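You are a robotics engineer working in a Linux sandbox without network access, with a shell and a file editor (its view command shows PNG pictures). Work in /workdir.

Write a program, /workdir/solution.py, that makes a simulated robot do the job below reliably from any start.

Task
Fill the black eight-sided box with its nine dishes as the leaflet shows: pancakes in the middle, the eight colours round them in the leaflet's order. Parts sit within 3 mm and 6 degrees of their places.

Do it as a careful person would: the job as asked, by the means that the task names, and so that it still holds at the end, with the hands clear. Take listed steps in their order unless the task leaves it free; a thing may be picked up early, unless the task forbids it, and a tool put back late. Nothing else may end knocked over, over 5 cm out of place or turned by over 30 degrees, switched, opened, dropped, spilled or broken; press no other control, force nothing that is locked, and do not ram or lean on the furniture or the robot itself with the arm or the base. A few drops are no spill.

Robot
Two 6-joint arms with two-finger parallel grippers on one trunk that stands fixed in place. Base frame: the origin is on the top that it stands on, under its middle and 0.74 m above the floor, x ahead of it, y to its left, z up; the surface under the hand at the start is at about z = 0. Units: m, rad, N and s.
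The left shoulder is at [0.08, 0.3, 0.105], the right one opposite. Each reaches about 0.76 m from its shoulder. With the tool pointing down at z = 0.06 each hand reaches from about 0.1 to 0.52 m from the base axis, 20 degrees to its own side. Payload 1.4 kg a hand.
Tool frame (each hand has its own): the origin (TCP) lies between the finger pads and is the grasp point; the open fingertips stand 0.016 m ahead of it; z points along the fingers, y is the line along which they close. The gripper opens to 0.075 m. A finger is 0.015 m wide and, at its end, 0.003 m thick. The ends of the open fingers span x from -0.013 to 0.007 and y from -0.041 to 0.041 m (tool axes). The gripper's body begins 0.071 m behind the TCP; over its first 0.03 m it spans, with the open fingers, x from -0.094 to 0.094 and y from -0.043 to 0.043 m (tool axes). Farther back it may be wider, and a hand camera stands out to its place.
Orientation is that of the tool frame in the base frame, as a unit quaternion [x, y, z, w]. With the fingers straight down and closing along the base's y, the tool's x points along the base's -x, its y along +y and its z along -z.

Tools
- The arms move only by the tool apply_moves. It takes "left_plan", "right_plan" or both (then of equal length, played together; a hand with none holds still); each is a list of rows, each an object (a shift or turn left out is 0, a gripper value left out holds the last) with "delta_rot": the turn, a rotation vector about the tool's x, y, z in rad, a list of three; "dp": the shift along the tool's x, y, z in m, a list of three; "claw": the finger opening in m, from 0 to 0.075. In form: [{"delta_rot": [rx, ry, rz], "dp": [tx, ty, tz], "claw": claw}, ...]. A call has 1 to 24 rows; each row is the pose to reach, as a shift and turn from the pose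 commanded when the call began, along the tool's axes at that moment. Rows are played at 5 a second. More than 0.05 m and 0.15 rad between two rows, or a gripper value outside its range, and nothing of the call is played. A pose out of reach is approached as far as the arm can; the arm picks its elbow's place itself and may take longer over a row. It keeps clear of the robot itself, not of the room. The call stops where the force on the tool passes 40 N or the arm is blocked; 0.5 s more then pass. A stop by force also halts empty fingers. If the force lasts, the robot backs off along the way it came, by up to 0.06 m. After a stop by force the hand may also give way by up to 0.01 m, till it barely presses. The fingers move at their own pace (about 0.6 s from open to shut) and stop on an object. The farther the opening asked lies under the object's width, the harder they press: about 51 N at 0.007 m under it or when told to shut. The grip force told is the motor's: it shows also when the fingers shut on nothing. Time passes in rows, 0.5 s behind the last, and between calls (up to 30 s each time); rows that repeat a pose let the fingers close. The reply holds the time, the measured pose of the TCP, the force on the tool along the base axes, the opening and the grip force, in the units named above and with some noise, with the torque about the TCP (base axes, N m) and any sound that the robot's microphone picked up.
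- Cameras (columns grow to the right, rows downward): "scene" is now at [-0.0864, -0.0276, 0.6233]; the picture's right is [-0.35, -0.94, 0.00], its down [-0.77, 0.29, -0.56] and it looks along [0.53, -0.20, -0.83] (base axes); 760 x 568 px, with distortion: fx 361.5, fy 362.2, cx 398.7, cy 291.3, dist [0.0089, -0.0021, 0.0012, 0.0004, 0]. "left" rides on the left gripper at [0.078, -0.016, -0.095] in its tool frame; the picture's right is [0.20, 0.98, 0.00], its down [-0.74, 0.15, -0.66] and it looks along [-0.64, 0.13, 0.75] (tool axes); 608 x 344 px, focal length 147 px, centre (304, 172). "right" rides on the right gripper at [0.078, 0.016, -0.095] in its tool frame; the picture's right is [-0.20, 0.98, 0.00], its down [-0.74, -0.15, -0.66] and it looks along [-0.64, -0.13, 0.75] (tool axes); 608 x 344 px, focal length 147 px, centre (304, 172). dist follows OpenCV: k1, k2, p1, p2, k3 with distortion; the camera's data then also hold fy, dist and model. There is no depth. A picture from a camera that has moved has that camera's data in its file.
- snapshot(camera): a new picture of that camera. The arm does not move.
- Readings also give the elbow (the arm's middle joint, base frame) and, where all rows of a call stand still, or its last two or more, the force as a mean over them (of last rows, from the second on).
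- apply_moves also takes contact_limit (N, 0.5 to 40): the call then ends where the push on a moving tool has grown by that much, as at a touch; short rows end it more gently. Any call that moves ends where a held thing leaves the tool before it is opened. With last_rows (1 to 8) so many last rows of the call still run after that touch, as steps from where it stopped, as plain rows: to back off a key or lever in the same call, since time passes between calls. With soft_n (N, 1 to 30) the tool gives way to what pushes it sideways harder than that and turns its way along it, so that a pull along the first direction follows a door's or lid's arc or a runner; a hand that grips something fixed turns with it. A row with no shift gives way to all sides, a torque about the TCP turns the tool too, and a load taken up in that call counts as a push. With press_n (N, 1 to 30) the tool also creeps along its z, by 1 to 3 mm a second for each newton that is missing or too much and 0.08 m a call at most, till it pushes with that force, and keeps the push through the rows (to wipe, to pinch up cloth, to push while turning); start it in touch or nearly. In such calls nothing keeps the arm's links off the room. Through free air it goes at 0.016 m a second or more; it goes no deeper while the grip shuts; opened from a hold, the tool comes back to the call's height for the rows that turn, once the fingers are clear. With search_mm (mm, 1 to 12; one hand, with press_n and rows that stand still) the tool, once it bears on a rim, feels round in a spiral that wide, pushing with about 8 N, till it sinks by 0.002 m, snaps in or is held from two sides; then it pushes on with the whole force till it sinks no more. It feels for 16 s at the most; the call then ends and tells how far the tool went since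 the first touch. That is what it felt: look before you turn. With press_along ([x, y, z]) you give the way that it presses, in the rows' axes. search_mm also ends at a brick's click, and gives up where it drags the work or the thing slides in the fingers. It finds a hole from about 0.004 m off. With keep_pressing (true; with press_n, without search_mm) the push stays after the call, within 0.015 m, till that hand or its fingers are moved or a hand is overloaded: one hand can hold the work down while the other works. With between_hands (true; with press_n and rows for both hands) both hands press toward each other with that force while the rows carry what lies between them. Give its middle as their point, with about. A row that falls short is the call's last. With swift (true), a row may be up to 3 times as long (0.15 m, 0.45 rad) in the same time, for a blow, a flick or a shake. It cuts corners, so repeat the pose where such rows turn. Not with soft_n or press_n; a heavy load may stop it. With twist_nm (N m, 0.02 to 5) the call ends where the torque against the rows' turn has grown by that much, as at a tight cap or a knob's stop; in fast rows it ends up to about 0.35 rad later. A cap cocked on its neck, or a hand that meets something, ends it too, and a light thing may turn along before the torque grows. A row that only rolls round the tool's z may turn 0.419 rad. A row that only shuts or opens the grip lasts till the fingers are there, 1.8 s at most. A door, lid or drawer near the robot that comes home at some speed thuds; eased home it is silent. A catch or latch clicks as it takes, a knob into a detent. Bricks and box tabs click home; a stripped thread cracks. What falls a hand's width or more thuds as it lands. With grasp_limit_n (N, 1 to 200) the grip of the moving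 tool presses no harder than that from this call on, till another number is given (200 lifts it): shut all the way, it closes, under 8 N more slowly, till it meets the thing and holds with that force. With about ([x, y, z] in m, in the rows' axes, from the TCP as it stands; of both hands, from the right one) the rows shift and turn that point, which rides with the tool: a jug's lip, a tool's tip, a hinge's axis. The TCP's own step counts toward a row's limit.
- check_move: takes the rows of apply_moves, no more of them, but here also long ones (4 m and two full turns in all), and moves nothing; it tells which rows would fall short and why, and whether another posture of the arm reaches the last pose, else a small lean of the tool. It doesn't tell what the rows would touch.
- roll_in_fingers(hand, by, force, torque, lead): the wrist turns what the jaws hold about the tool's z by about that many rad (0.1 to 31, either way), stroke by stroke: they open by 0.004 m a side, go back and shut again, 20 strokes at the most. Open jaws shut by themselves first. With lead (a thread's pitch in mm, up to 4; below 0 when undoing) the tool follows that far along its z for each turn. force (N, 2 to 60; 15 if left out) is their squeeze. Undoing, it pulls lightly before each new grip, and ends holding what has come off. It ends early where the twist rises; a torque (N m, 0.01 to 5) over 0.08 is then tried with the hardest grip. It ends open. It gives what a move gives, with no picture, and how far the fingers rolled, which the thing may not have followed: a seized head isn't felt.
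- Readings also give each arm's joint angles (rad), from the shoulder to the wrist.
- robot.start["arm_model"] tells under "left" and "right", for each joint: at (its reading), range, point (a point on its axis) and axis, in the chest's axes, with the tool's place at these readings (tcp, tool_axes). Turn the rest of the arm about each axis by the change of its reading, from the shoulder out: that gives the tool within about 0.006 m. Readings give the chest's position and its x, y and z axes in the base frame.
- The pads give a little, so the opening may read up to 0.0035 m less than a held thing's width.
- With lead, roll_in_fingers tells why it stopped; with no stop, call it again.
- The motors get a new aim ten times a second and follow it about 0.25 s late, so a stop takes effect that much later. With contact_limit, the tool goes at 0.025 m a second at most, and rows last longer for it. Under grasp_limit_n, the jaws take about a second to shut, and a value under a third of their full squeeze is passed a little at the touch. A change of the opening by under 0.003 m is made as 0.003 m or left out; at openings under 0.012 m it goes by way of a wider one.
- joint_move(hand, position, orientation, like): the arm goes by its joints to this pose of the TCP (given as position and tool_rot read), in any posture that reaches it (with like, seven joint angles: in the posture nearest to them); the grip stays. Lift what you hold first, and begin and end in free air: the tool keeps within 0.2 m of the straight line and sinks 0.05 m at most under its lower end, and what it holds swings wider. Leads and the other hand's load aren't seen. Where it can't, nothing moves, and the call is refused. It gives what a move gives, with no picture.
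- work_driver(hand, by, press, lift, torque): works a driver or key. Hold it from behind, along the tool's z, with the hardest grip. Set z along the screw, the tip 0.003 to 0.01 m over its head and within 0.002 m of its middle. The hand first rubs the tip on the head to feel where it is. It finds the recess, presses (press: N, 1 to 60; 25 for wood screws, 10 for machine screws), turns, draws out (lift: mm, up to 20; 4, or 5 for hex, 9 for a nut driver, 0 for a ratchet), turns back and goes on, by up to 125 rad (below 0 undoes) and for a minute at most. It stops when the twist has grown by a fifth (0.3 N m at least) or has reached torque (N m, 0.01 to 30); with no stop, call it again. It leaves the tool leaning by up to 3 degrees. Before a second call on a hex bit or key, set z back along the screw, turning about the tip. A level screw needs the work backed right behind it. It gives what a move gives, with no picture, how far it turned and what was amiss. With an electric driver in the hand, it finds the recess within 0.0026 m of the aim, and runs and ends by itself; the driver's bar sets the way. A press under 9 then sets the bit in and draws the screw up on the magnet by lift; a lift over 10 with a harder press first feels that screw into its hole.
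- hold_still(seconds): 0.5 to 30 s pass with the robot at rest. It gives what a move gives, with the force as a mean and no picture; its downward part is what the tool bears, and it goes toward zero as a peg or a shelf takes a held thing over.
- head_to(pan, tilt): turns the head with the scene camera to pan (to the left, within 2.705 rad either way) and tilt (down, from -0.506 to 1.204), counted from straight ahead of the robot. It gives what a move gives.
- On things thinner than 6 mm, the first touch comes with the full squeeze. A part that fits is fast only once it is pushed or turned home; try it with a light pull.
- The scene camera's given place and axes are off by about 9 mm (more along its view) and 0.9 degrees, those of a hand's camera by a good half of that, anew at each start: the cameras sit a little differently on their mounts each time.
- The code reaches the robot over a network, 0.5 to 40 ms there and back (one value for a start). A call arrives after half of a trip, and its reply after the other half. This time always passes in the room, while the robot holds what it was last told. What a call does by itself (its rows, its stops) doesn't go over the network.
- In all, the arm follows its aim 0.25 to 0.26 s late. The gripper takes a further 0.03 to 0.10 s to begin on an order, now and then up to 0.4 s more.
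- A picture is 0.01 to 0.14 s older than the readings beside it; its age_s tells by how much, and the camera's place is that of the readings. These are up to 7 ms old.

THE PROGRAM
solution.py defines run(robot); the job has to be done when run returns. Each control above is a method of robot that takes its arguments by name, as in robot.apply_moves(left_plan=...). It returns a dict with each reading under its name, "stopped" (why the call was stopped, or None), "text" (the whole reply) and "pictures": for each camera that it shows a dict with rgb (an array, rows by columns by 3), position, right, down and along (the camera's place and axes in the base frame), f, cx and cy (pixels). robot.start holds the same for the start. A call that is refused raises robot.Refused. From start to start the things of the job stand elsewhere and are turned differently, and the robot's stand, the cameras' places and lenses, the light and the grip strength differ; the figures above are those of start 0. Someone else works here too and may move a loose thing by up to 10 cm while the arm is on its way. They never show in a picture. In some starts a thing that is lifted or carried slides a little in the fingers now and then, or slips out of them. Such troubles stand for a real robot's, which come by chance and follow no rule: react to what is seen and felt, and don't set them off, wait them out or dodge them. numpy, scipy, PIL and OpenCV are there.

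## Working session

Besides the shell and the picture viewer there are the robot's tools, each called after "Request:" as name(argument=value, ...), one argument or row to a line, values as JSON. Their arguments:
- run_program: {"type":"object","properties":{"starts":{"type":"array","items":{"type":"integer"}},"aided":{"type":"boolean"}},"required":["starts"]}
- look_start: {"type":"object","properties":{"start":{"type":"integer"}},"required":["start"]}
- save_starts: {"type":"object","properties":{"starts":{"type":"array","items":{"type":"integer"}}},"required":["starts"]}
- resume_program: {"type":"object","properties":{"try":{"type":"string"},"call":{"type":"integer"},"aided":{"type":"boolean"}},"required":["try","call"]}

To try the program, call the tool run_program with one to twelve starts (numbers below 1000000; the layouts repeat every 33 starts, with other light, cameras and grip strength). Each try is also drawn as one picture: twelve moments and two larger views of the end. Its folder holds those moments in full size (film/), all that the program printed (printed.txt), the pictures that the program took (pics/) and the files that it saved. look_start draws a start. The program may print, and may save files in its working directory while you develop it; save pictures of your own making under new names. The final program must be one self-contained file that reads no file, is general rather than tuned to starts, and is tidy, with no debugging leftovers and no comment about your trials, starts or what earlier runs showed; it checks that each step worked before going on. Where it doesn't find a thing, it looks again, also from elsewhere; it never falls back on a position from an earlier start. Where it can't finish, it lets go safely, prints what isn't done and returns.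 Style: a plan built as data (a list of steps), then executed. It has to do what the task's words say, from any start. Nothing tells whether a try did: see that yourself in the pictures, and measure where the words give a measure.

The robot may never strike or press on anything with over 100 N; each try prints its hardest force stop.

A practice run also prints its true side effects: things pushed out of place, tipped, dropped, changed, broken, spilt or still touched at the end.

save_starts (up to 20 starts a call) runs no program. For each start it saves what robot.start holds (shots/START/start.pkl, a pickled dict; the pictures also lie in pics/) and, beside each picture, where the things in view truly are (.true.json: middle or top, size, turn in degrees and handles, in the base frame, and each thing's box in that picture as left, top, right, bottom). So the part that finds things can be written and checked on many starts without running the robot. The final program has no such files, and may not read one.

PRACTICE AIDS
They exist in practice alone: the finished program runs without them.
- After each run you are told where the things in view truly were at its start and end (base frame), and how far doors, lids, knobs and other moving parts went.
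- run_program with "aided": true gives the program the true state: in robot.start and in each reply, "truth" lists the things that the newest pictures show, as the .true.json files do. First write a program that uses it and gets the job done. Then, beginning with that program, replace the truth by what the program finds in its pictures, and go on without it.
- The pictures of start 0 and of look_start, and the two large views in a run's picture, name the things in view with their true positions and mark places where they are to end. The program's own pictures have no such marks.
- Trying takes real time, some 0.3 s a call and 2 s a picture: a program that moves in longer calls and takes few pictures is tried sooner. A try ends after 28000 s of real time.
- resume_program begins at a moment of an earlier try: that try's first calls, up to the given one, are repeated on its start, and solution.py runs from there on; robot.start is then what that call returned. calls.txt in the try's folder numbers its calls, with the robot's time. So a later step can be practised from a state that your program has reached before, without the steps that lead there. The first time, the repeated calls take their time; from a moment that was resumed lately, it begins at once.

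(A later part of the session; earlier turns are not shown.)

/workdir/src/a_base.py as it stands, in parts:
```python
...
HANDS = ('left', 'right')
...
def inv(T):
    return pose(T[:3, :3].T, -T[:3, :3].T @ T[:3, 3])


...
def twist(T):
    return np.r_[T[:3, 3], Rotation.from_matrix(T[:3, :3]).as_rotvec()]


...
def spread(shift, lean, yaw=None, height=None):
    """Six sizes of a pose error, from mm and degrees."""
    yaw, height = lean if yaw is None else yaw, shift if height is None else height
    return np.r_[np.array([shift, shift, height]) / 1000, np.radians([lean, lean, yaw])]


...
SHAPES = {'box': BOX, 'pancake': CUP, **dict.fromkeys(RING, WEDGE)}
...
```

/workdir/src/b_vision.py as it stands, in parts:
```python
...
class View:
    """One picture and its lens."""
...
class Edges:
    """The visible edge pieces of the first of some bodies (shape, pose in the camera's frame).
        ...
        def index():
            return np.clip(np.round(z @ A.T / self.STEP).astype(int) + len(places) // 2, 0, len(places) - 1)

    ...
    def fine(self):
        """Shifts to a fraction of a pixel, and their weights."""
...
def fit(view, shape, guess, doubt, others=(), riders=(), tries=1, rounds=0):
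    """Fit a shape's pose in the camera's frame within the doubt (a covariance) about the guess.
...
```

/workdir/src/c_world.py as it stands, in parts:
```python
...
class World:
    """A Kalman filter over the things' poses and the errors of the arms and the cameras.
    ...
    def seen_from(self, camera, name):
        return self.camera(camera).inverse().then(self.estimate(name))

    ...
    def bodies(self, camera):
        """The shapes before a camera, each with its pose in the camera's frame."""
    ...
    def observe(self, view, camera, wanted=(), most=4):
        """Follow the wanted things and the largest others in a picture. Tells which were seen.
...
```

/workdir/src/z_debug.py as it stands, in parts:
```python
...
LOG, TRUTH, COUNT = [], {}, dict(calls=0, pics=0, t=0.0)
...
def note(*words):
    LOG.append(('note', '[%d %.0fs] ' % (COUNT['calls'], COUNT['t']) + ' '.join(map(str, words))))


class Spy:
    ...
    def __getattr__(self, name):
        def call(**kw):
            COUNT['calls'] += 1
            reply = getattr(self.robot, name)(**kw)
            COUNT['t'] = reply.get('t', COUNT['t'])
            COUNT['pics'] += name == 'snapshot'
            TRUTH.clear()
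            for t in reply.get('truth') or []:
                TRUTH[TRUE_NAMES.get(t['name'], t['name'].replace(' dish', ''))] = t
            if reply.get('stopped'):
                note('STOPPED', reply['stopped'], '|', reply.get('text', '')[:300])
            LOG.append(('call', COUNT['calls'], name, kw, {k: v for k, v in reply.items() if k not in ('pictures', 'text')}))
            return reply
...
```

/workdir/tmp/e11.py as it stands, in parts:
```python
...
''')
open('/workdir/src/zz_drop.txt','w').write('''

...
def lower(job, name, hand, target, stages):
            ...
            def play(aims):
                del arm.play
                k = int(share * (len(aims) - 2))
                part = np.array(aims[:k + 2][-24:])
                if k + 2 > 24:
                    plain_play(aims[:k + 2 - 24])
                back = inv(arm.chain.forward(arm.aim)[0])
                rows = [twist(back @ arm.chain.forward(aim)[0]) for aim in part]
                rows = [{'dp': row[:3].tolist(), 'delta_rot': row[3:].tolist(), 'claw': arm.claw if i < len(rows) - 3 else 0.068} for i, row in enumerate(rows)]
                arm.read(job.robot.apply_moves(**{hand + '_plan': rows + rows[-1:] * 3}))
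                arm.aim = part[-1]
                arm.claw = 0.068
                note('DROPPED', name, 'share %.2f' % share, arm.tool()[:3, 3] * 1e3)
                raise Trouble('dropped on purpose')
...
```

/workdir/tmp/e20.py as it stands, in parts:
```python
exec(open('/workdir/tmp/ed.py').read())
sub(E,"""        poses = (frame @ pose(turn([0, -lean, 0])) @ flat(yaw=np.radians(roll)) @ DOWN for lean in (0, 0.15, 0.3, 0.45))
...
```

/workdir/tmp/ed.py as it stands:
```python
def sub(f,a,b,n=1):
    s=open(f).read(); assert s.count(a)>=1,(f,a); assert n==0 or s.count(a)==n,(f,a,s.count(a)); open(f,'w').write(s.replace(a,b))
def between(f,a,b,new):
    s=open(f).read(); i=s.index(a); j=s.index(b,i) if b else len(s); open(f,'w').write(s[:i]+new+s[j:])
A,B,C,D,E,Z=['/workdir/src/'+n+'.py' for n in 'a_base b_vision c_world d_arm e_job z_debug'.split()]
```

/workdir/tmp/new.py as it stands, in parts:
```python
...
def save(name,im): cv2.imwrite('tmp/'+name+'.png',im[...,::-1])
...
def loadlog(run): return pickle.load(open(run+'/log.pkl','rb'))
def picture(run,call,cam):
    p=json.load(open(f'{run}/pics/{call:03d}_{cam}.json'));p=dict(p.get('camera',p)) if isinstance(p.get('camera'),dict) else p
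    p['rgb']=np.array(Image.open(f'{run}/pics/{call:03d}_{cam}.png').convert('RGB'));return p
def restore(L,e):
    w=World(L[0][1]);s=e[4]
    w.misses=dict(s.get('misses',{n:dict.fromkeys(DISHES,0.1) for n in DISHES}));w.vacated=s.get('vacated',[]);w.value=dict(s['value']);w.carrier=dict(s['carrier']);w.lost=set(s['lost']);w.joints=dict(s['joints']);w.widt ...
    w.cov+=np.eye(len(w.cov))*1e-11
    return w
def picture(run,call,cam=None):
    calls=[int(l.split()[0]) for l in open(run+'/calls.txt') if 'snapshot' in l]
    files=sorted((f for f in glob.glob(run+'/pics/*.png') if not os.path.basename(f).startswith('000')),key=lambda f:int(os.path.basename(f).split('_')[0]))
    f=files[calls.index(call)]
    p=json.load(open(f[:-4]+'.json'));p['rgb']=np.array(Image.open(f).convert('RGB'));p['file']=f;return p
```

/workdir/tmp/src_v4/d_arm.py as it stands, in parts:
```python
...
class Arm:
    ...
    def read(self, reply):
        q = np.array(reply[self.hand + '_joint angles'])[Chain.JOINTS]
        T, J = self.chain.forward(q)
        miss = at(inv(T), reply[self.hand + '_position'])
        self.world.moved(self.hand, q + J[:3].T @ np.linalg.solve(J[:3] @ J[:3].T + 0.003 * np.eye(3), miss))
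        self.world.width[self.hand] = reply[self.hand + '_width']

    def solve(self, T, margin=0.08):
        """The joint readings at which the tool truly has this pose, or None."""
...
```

View /workdir/tmp/a.png

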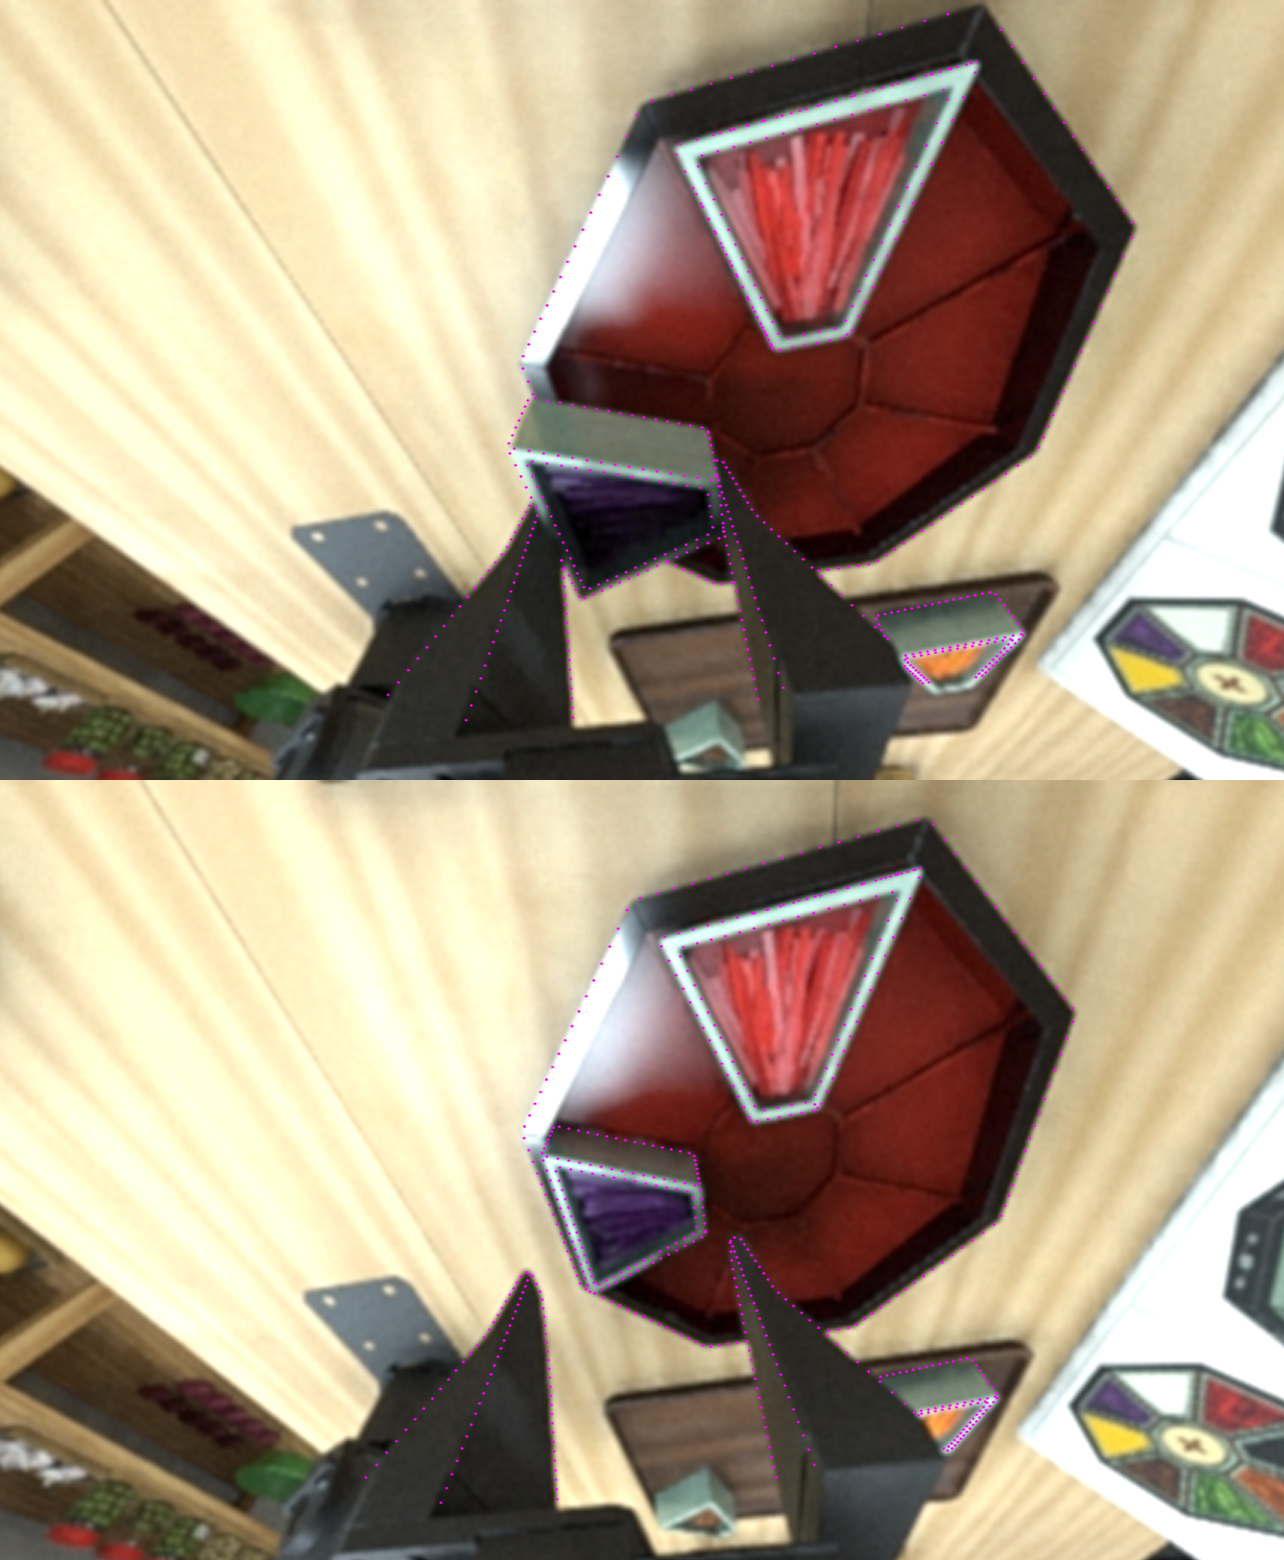

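```bash
cd /workdir && export OMP_NUM_THREADS=1 && cat > tmp/t55.py <<'EOF'
exec(open('/workdir/tmp/new.py').read())
run='runs/011_start2';L=loadlog(run);n='red pepper'
e=[e for e in L if e[0]=='state' and e[1]==62][0]
w=restore(L,e);v=View(picture(run,62));w.observe(v,'right',('box','red cabbage'),0)
print(v.focal,v.centre)
B=w.bodies('right');shape,T=B.pop(n)
D=np.diag(spread(2,0.01,2,0.01)**2)
f=fit(v,shape,T,D,list(B.values()));print(twist(inv(T)@f.pose)*[1e3,1e3,1e3,57,57,57])
im=cv2.resize(np.clip(v.rgb,0,255).astype(np.uint8),None,fx=5,fy=5,interpolation=cv2.INTER_CUBIC)
for E in (Edges(v,[(shape,f.pose)]+list(B.values())),Edges(v,[B['box'],(shape,f.pose)]+[b for k,b in B.items() if k!='box'])):
    s,wt=E.fine()
    for m,nn,ss,ww in zip(E.middle,E.normal,s,wt):
        if ww>1.0:
            a=(m+.5)*5-.5;b=a+nn*ss*40
            cv2.line(im,tuple((a*16).astype(int)),tuple((b*16).astype(int)),(0,0,255),1,cv2.LINE_AA,4);cv2.circle(im,tuple((a*16).astype(int)),24,(0,0,255),-1,cv2.LINE_AA,4)
save('a',im[:1050,1150:2450])
EOF
python3 tmp/t55.py
```

```text
[146.7 146.7] [303.5 171.5]
[-0.09  0.52 -0.   -0.    0.    0.14]
```

View /workdir/tmp/a.png

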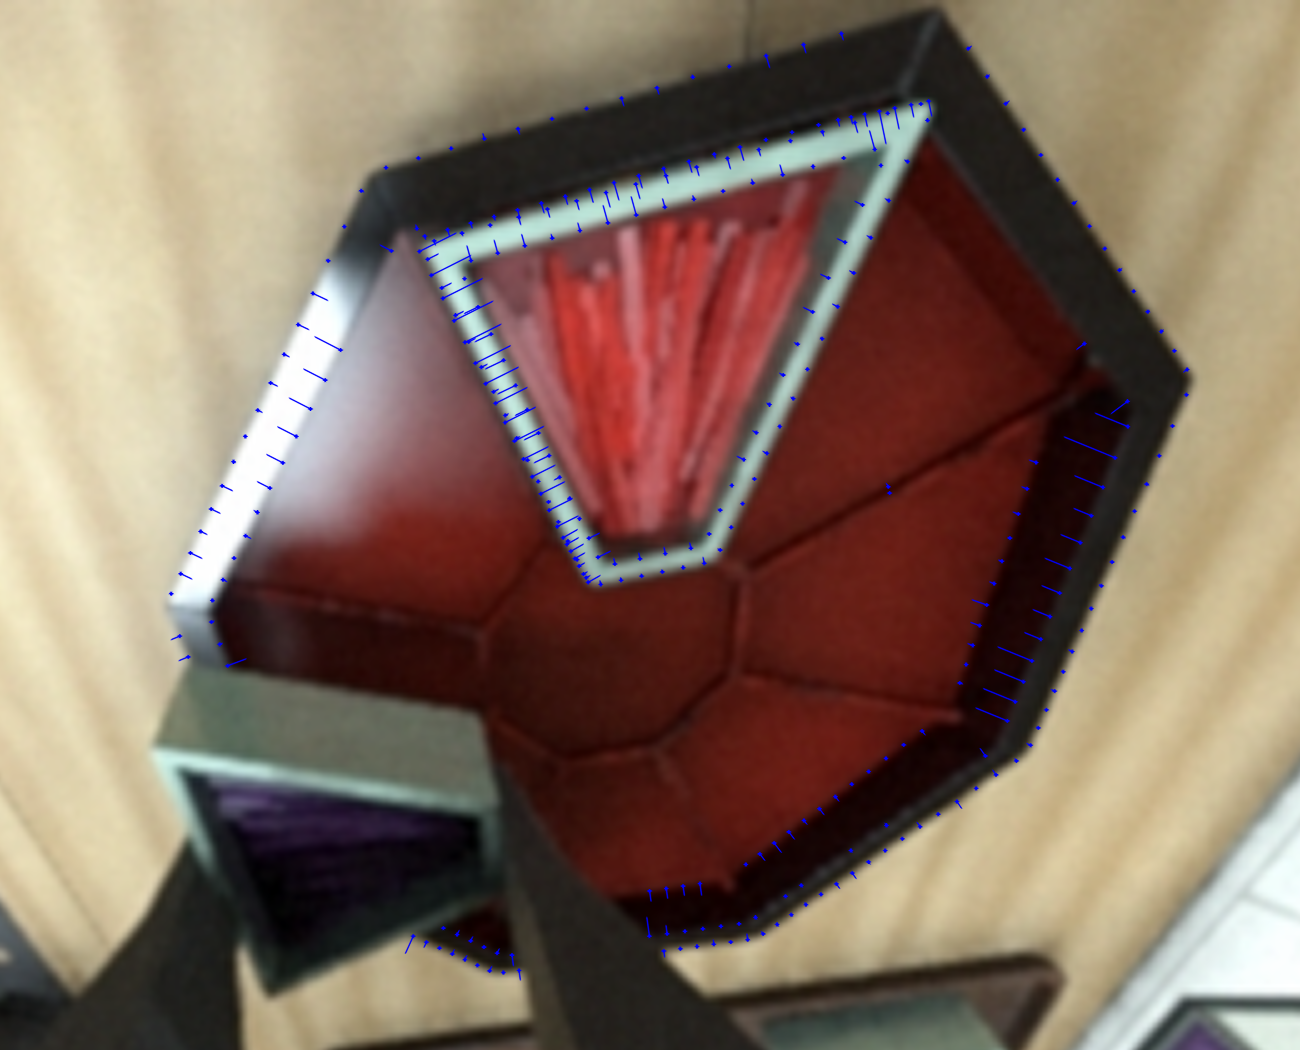

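```bash
cd /workdir && export OMP_NUM_THREADS=1 && cat > tmp/t56.py <<'EOF'
# chi of standing things under different noise models, replayed from logged states
exec(open('/workdir/tmp/new.py').read())
pm=World.measure;rows=[]
def measure(w,camera,name,found):
    if name in SHAPES and camera in HANDS:
        guess,J=w.seen_from(camera,name);miss=twist(inv(guess)@found.pose)+found.rest
        rows.append((cur,name,w.carrier[name],miss,J@w.cov@J.T,np.linalg.inv(found.information),found.quality))
    pm(w,camera,name,found)
World.measure=measure
for run in sys.argv[2:]:
    run='runs/'+run.replace('_','_start');L=loadlog(run)
    for e in L:
        if e[0]=='state' and e[2]!='scene' and e[1]<450:
            cur=(run[5:],e[1]);w=restore(L,e);w.observe(View(picture(run,e[1])),e[2],e[3])
pickle.dump(rows,open('tmp/chi%s.pkl'%sys.argv[1],'wb'))
EOF
(python3 tmp/t56.py 0 011_2 010_50 010_51 010_56 &  python3 tmp/t56.py 1 011_3 010_57 010_53 010_55; wait)
cat > tmp/t57.py <<'EOF'
exec(open('/workdir/tmp/new.py').read())
rows=sum((pickle.load(open('tmp/chi%d.pkl'%i,'rb')) for i in (0,1)),[])
for kind in ('box','table','held','thebox'):
  R=[r for r in rows if (kind=='thebox')==(r[1]=='box') and (kind=='thebox' or r[2]==kind or kind=='held' and r[2] in HANDS)]
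  for k,sz in ((1,1),(3,1),(6,1),(10,1),(6,0.7),(10,0.5)):
    fl=np.diag((sz*(spread(0.15,0.12) if kind=='thebox' else spread(0.2,0.4,0.2)))**2)
    chi=np.array([r[3]@np.linalg.solve(r[4]+k*r[5]+fl,r[3]) for r in R]);ld=np.array([np.linalg.slogdet(r[4]+k*r[5]+fl)[1] for r in R])
    print(kind,len(R),k,sz,'pct',np.percentile(chi,[50,90,99,99.8]),'nll %.2f'%np.mean(np.minimum(chi,40)+ld),(chi>20).sum())
EOF
python3 tmp/t57.py
```

```text
Traceback (most recent call last):
  File "/workdir/tmp/t56.py", line 14, in <module>
    cur=(run[5:],e[1]);w=restore(L,e);w.observe(View(picture(run,e[1])),e[2],e[3])
                                                     ~~~~~~~^^^^^^^^^^
  File "<string>", line 32, in picture
ValueError: 84 is not in list
Traceback (most recent call last):
  File "/workdir/tmp/t56.py", line 14, in <module>
    cur=(run[5:],e[1]);w=restore(L,e);w.observe(View(picture(run,e[1])),e[2],e[3])
                                                     ~~~~~~~^^^^^^^^^^
  File "<string>", line 32, in picture
ValueError: 373 is not in list
Traceback (most recent call last):
  File "/workdir/tmp/t57.py", line 2, in <module>
    rows=sum((pickle.load(open('tmp/chi%d.pkl'%i,'rb')) for i in (0,1)),[])
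  File "/workdir/tmp/t57.py", line 2, in <genexpr>
    rows=sum((pickle.load(open('tmp/chi%d.pkl'%i,'rb')) for i in (0,1)),[])
                          ~~~~^^^^^^^^^^^^^^^^^^^^^^^^
FileNotFoundError: [Errno 2] No such file or directory: 'tmp/chi0.pkl'
```

```bash
cd /workdir && export OMP_NUM_THREADS=1 && cat > tmp/raw.py <<'EOF'
exec(open('/workdir/tmp/new.py').read())
ims=[]
for arg in sys.argv[1:]:
    run,c=arg.split(':');run=glob.glob('runs/'+run.replace('_','_start'))[0]
    for c in c.split(','):
        im=cv2.resize(picture(run,int(c))['rgb'],(608,344))[:230].copy();cv2.putText(im,arg.split(':')[0]+':'+c,(3,222),0,.5,(255,255,0));ims.append(im)
while len(ims)%3: ims.append(ims[0]*0)
save('a',np.vstack([np.hstack(ims[k:k+3]) for k in range(0,len(ims),3)]))
EOF
python3 tmp/raw.py 011_5:31,34,36,38,40,42 011_7:358,361,364,366,368,370 011_1:158,161,164,169 011_4:61,67
```

```text
Traceback (most recent call last):
  File "/workdir/tmp/raw.py", line 6, in <module>
    im=cv2.resize(picture(run,int(c))['rgb'],(608,344))[:230].copy();cv2.putText(im,arg.split(':')[0]+':'+c,(3,222),0,.5,(255,255,0));ims.append(im)
                  ~~~~~~~^^^^^^^^^^^^
  File "<string>", line 32, in picture
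ValueError: 358 is not in list
```

View /workdir/tmp/a.png

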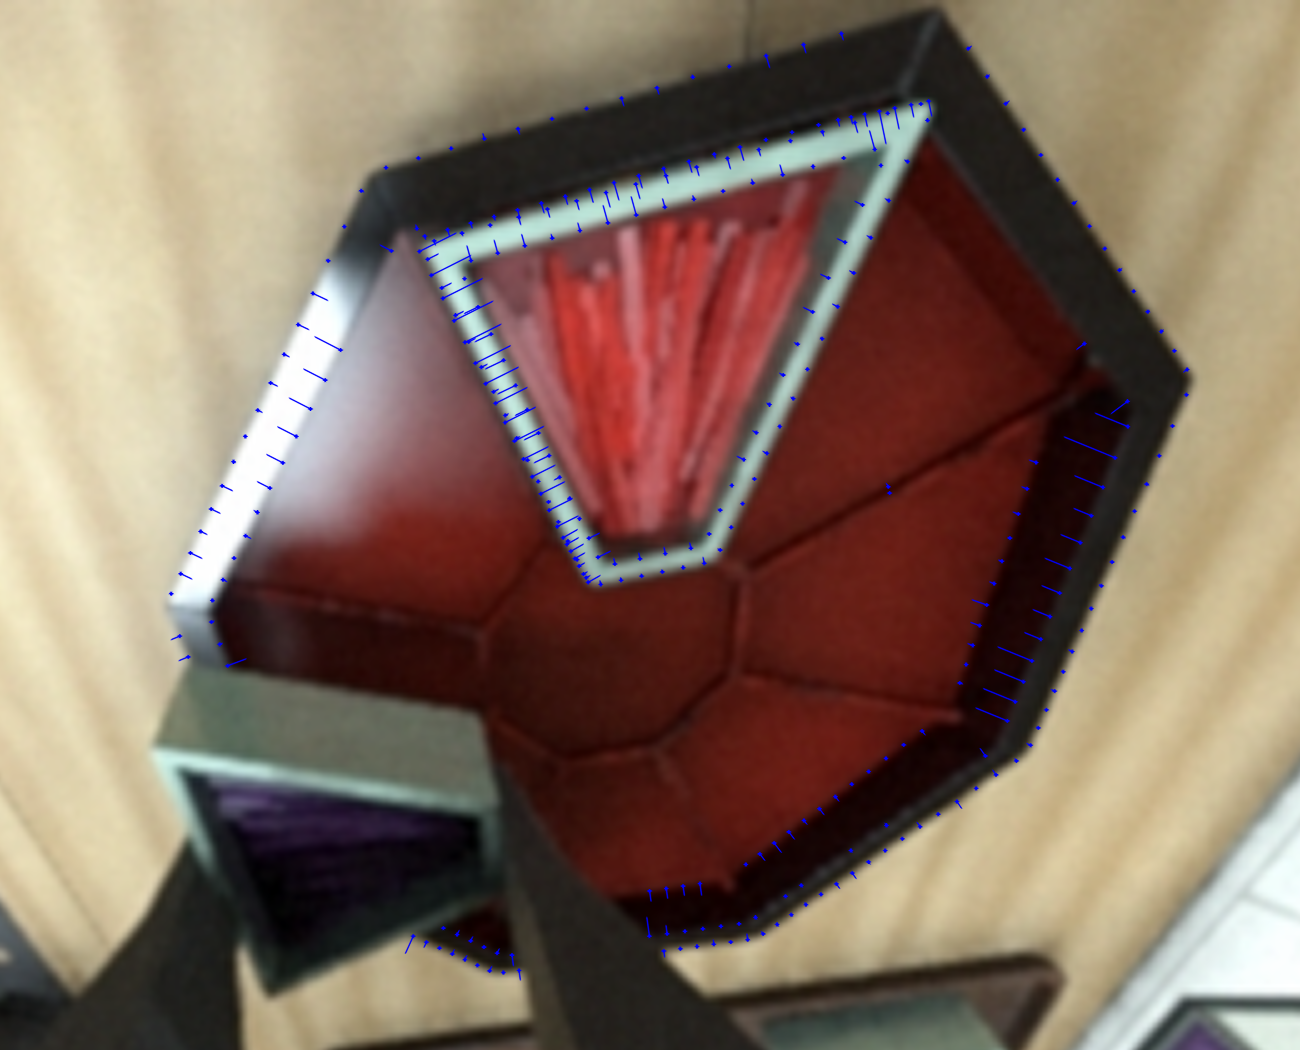

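```bash
cd /workdir && sed -n 78,90p runs/011_start2/calls.txt | cut -c1-150; python3 - <<'EOF'
import pickle
L=pickle.load(open('/workdir/runs/011_start2/log.pkl','rb'))
print([(e[1],e[2],e[4].get('t')) for e in L if e[0]=='call' and 78<=e[1]<=90])
print([(e[1],e[2]) for e in L if e[0]=='state' and 78<=e[1]<=90])
EOF
ls runs/011_start2/pics | wc -l; grep -c snapshot runs/011_start2/calls.txt; ls runs/011_start2/pics | head -12
```

```text
78 142.2 s apply_moves
79 142.2 s snapshot
80 149.0 s apply_moves
81 149.1 s snapshot
82 155.0 s apply_moves
83 155.0 s snapshot
84 163.9 s apply_moves
85 166.4 s apply_moves
86 166.4 s snapshot
87 169.1 s apply_moves
88 169.1 s snapshot
89 170.9 s apply_moves
90 170.9 s snapshot
[(78, 'apply_moves', 142.2), (79, 'snapshot', None), (80, 'apply_moves', 149.0), (81, 'snapshot', None), (82, 'apply_moves', 155.0), (83, 'snapshot', None), (84, 'apply_moves', 163.9), (85, 'apply_moves', 166.4), (86, 'snapshot', None), (87, 'apply_moves', 169.1), (88, 'snapshot', None), (89, 'apply_moves', 170.9), (90, 'snapshot', None)]
[(79, 'right'), (81, 'right'), (83, 'right'), (86, 'right'), (88, 'right'), (90, 'right')]
908
451
000_left.json
000_left.png
000_right.json
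000_right.png
000_scene.json
000_scene.png
001_scene.json
001_scene.png
005_right.json
005_right.png
008_right.json
008_right.png
```

```bash
cd /workdir && python3 - <<'EOF'
import pickle,glob
for r in sorted(glob.glob('runs/01*')):
    L=pickle.load(open(r+'/log.pkl','rb'))
    mine=[(e[1],e[2]) for e in L if e[0]=='call']
    theirs=[(int(l.split()[0]),l.split()[3]) for l in open(r+'/calls.txt') if l[0].isdigit()]
    d=next((i for i,(a,b) in enumerate(zip(mine,theirs)) if a!=b),None)
    print(r,len(mine),len(theirs),d and (mine[d-2:d+3],theirs[d-2:d+3]))
EOF
ls runs/011_start7/pics | grep -E "^3[56]" | grep png; sed -n 348,362p runs/011_start7/calls.txt
```

```text
runs/010_start50 381 381 None
runs/010_start51 367 367 None
runs/010_start52 394 394 None
runs/010_start53 372 372 None
runs/010_start55 453 453 None
runs/010_start56 450 450 None
runs/010_start57 374 374 None
runs/010_start58 360 360 None
runs/011_start1 194 194 None
runs/011_start2 1034 1034 ([(369, 'snapshot'), (370, 'apply_moves'), (372, 'apply_moves'), (373, 'snapshot'), (374, 'apply_moves')], [(369, 'snapshot'), (370, 'apply_moves'), (371, 'apply_moves'), (372, 'snapshot'), (373, 'apply_moves')])
runs/011_start3 400 400 ([(80, 'snapshot'), (81, 'apply_moves'), (83, 'apply_moves'), (84, 'snapshot'), (85, 'apply_moves')], [(80, 'snapshot'), (81, 'apply_moves'), (82, 'apply_moves'), (83, 'snapshot'), (84, 'apply_moves')])
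runs/011_start4 143 143 None
runs/011_start5 575 575 None
runs/011_start7 836 836 ([(230, 'snapshot'), (231, 'apply_moves'), (233, 'apply_moves'), (234, 'snapshot'), (235, 'apply_moves')], [(230, 'snapshot'), (231, 'apply_moves'), (232, 'apply_moves'), (233, 'snapshot'), (234, 'apply_moves')])
350_right.png
353_right.png
356_right.png
359_right.png
362_right.png
364_right.png
367_right.png
348 560.1 s apply_moves
349 560.1 s snapshot
350 563.1 s apply_moves
351 564.6 s apply_moves
352 566.4 s apply_moves
353 567.9 s apply_moves
354 567.9 s snapshot
355 573.6 s apply_moves
356 573.6 s snapshot
357 594.4 s apply_moves
358 595.7 s apply_moves
359 595.7 s snapshot
360 616.8 s apply_moves
361 618.7 s apply_moves
362 618.7 s snapshot
```

```bash
cd /workdir && grep -v "no fit" runs/011_start3/notes.txt | awk -F'[][ ]' '$2>=36 && $2<95' | cut -c1-170; echo;  grep -v "no fit" runs/011_start7/notes.txt | awk -F'[][ ]' '$2>=222 && $2<240' | cut -c1-170; echo; grep -v "no fit" runs/011_start2/notes.txt | awk -F'[][ ]' '$2>=360 && $2<380' | cut -c1-170
```

```text
[37 95s] LOWER red pepper True [ 238.81 -150.29] in hand [-3.79 -0.07  1.65] lean 0.3
[38 99s] DROPPED red pepper share 0.45 [ 274.76 -326.55   98.85]
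[38 99s] TROUBLE dropped on purpose
[39 101s]   grip 0.04 0.0402
[39 101s]   LOSE ('red pepper',)
[41 104s]   grip 0.075 0.075
[42 104s] search right still lost ['red pepper']
[44 111s]   LOSE ('carrot',)
[44 111s] search right still lost []
[44 111s] PICK red pepper right lean 0 at [ 283.33 -381.17    5.93]
[46 117s] search right still lost []
[48 120s]   steer 1.5/2.4 [-1.06  0.18  1.03 -0.22  0.1  -0.29] calls 2
[52 124s]   steer 1.2/1.4 [-0.25 -0.11  1.08  0.04  0.04 -0.29] calls 4
[53 126s]   grip 0.04 0.0542
[55 130s] LOWER red pepper True [ 237.82 -149.72] in hand [-4.13 -0.05  1.73] lean 0.0
[57 134s]   UPSET red pepper right q 0.76 chi 49 [-0.27 -0.04 -2.4  -0.47  0.39  0.29]
[57 134s] search right still lost []
[61 140s]   steer 0.6/1.2 [ 0.08 -0.12  0.56  0.14 -0.18 -0.01] calls 4
[64 144s]   steer 0.7/1.0 [-0.44  0.16  0.22  0.07 -0.12  0.49] calls 3
[66 148s]   steer 0.9/1.2 [ 0.08  0.86  0.23 -0.   -0.14  0.11] calls 2
[67 151s]   grip 0.065 0.0652
[69 154s] RELEASED red pepper box [0.42 0.11 0.16] True
[69 154s] PICK red cabbage right lean 0 at [ 212.95 -388.9     5.07]
[72 162s] search right still lost []
[74 164s]   steer 0.6/3.4 [-0.52  0.02  0.12  0.26 -0.03  0.03] calls 2
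[77 168s]   steer 0.7/1.4 [ 0.17  0.57  0.45 -0.03  0.05  0.02] calls 3
[78 170s]   grip 0.04 0.0542
[80 173s] LOWER red cabbage True [ 178.85 -208.97] in hand [0.25 0.12 0.52] lean 0.7
[83 176s]   grip 0.04 0.0542
[84 176s] LOWER red cabbage True [ 178.8  -208.93] in hand [0.24 0.16 0.53] lean 0.7
[87 186s]   UPSET red cabbage right q 0.73 chi 143 [-0.22 -0.52 -3.6  -1.28  0.43  0.14]
[87 186s] search right still lost []
[91 191s]   steer 0.6/1.2 [-0.42  0.19  0.03 -0.08 -0.3   0.26] calls 4

[222 359s]   steer 2.2/3.4 [-1.02 -0.86 -1.73  0.01  0.17  0.1 ] calls 2
[227 364s]   steer 0.8/1.4 [ 0.65 -0.34  0.25  0.01 -0.09  0.22] calls 5
[228 366s]   grip 0.04 0.0544
[230 368s] LOWER radish True [ 306.92 -171.91] in hand [-3.6  -0.2   2.26] lean 0.4
[233 371s]   grip 0.04 0.0544
[234 371s] LOWER radish True [ 306.92 -171.92] in hand [-3.6  -0.23  2.25] lean 0.5
[237 378s] search right still lost []

[362 613s] search right still lost []
[364 616s]   steer 1.8/3.4 [-0.45 -1.48 -0.95 -0.07 -0.03 -0.33] calls 2
[366 618s]   steer 1.2/1.4 [-0.71 -0.94  0.12  0.12  0.01 -0.18] calls 2
[367 619s]   grip 0.04 0.0543
[369 622s] LOWER egg yolk True [ 252.82 -211.64] in hand [-1.78 -0.09  0.34] lean 0.7
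[372 627s]   grip 0.04 0.0543
[373 627s]   UPSET red pepper box q 0.77 chi 34 [ 1.63 -0.2   1.6   0.23 -0.96 -0.11]
[373 627s] LOWER egg yolk True [ 252.87 -211.69] in hand [-1.9  -0.05  0.31] lean 0.7
[376 635s] search right still lost []
[379 639s]   steer 0.8/1.2 [-0.26 -0.36  0.69  0.01 -0.13 -0.13] calls 3
```

```bash
cd /workdir && export OMP_NUM_THREADS=1 && cat > tmp/t58.py <<'EOF'
exec(open('/workdir/tmp/new.py').read())
for run,c in (('011_start3',80),('011_start7',230),('011_start2',369)):
    L=loadlog('runs/'+run)
    for e in L:
        if e[0]=='call' and c-2<e[1]<c+6 and e[2]=='apply_moves':
            rows=list(e[3].values())[0]
            P=np.array([[0,0,0]]+[r['dp'] for r in rows]);Rv=Rotation.from_rotvec([[0,0,0]]+[r['delta_rot'] for r in rows])
            print(run,e[1],len(rows),'dp',np.linalg.norm(np.diff(P,axis=0),axis=1).max(),'rot',(Rv[:-1].inv()*Rv[1:]).magnitude().max(),'total',Rv[-1].magnitude(),e[4]['right_joint angles'])
        if e[0]=='move' and c-2<e[1]<c+6: print('   move',e[1],len(e[5]))
EOF
python3 tmp/t58.py
```

```text
011_start3 79 14 dp 0.006329981149463729 rot 0.0071803889700611506 total 0.00717220599750809 [-0.386, -0.291, 0.0, 2.18, 1.196, 1.587, -0.948]
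   move 79 12
011_start3 81 5 dp 0.011359632078407348 rot 0.04846005541049028 total 0.206596747368485 [-0.333, -0.302, 0.0, 2.19, 1.199, 1.581, -0.689]
011_start3 83 4 dp 0.0 rot 0.0 total 0.0 [-0.333, -0.302, 0.0, 2.19, 1.199, 1.581, -0.689]
011_start3 85 24 dp 0.006357328844324775 rot 0.06486833418936928 total 1.3063646629503707 [-0.016, -0.442, 0.0, 2.274, 1.257, 1.56, 0.934]
011_start7 229 12 dp 0.014687226477945209 rot 0.021997754015796605 total 0.021996319730384878 [0.866, 0.468, 0.0, 1.346, 1.23, 1.59, 1.403]
   move 229 10
011_start7 231 1 dp 0.009094611408298524 rot 0.042191064447601866 total 0.042191064447601866 [0.864, 0.461, 0.0, 1.363, 1.225, 1.59, 1.363]
011_start7 233 4 dp 0.0 rot 0.0 total 0.0 [0.862, 0.461, 0.0, 1.363, 1.225, 1.59, 1.363]
011_start7 235 24 dp 0.008720621407696296 rot 0.06599053360517085 total 1.3007936990017241 [0.621, 0.147, 0.0, 1.759, 1.124, 1.592, -0.18]
011_start2 368 12 dp 0.015335534183383842 rot 0.028796258301613347 total 0.02878723573331543 [1.04, 0.55, 0.0, 1.241, 1.433, 1.574, -0.85]
   move 368 10
011_start2 370 12 dp 0.00886019478674528 rot 0.0722057325028387 total 0.7170321518948967 [0.892, 0.419, 0.0, 1.445, 1.368, 1.562, -0.29]
011_start2 372 4 dp 0.0 rot 0.0 total 0.0 [0.892, 0.419, 0.0, 1.445, 1.368, 1.562, -0.288]
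011_start2 374 24 dp 0.007718123616868122 rot 0.08257611125008275 total 1.6523272385064371 [0.353, 0.0, 0.0, 1.953, 1.279, 1.573, 0.826]
```

```bash
cd /workdir && export OMP_NUM_THREADS=1 && cat > tmp/e21.py <<'EOF'
exec(open('/workdir/tmp/ed.py').read())
sub(Z,"""            reply = getattr(self.robot, name)(**kw)
""","""            try:
                reply = getattr(self.robot, name)(**kw)
            except self.Refused as e:
                COUNT['calls'] -= 1
                note('TROUBLE REFUSED', name, e)
                raise
""")
F='/workdir/src/zz_drop.txt'
sub(F,"aims[:k + 2][-24:]","aims[:k + 2][-21:]");sub(F,"k + 2 > 24","k + 2 > 21");sub(F,"k + 2 - 24","k + 2 - 21")
s=open('/workdir/tmp/new.py').read()
s+='''
_N={}
def picture(run,call,cam=None):
    if run not in _N: _N[run]={e[1]:i+1 for i,e in enumerate(e for e in loadlog(run) if e[0]=='call')}
    calls=[int(l.split()[0]) for l in open(run+'/calls.txt') if 'snapshot' in l]
    files=sorted((f for f in glob.glob(run+'/pics/*.png') if not os.path.basename(f).startswith('000')),key=lambda f:int(os.path.basename(f).split('_')[0]))
    f=files[calls.index(_N[run][call])]
    p=json.load(open(f[:-4]+'.json'));p['rgb']=np.array(Image.open(f).convert('RGB'));p['file']=f;return p
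'''
open('/workdir/tmp/new.py','w').write(s)
EOF
python3 tmp/e21.py; python3 tmp/raw.py 011_5:31,34,36,38,40,42 011_7:358,361,364,366,368,370 011_1:158,161,164,169 011_4:61,67
(python3 tmp/t56.py 0 011_2 010_50 010_51 010_56 &  python3 tmp/t56.py 1 011_3 010_57 010_53 010_55; wait); python3 tmp/t57.py
```

```text
box 1418 1 1 pct [ 2.04  8.14 22.36 42.81] nll -68.35 23
box 1418 3 1 pct [ 1.34  4.94 15.22 33.34] nll -67.38 10
box 1418 6 1 pct [ 0.98  3.64 13.43 26.11] nll -66.14 7
box 1418 10 1 pct [ 0.79  2.95 12.14 23.49] nll -64.92 4
box 1418 6 0.7 pct [ 1.12  4.14 14.84 30.81] nll -66.65 10
box 1418 10 0.5 pct [ 0.94  3.49 14.35 29.72] nll -65.61 8
table 1196 1 1 pct [ 1.66  4.56 15.43 25.59] nll -68.01 6
table 1196 3 1 pct [ 1.14  3.26 10.7  17.04] nll -66.63 2
table 1196 6 1 pct [ 0.86  2.55  7.89 13.35] nll -65.20 2
table 1196 10 1 pct [ 0.7   2.1   6.24 11.78] nll -63.86 0
table 1196 6 0.7 pct [ 0.95  2.78  8.84 13.94] nll -65.64 2
table 1196 10 0.5 pct [ 0.8   2.43  7.5  12.07] nll -64.43 1
held 546 1 1 pct [  1.6    4.83 102.33 496.32] nll -69.98 9
held 546 3 1 pct [  1.01   3.21  73.05 399.06] nll -69.05 9
held 546 6 1 pct [  0.69   2.27  54.93 328.31] nll -67.92 9
held 546 10 1 pct [  0.5    1.74  44.43 276.23] nll -66.76 9
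held 546 6 0.7 pct [  0.74   2.52  65.02 397.02] nll -68.45 9
held 546 10 0.5 pct [  0.55   2.03  55.86 365.72] nll -67.48 9
thebox 773 1 1 pct [ 1.85  6.07 18.21 23.94] nll -72.88 4
thebox 773 3 1 pct [ 1.32  4.44 12.37 15.91] nll -71.54 1
thebox 773 6 1 pct [ 1.01  3.46 10.38 13.74] nll -70.13 1
thebox 773 10 1 pct [ 0.81  2.82  8.27 12.35] nll -68.80 1
thebox 773 6 0.7 pct [ 1.08  3.87 11.49 15.26] nll -70.35 1
thebox 773 10 0.5 pct [ 0.87  3.4   9.9  13.99] nll -69.07 1
```

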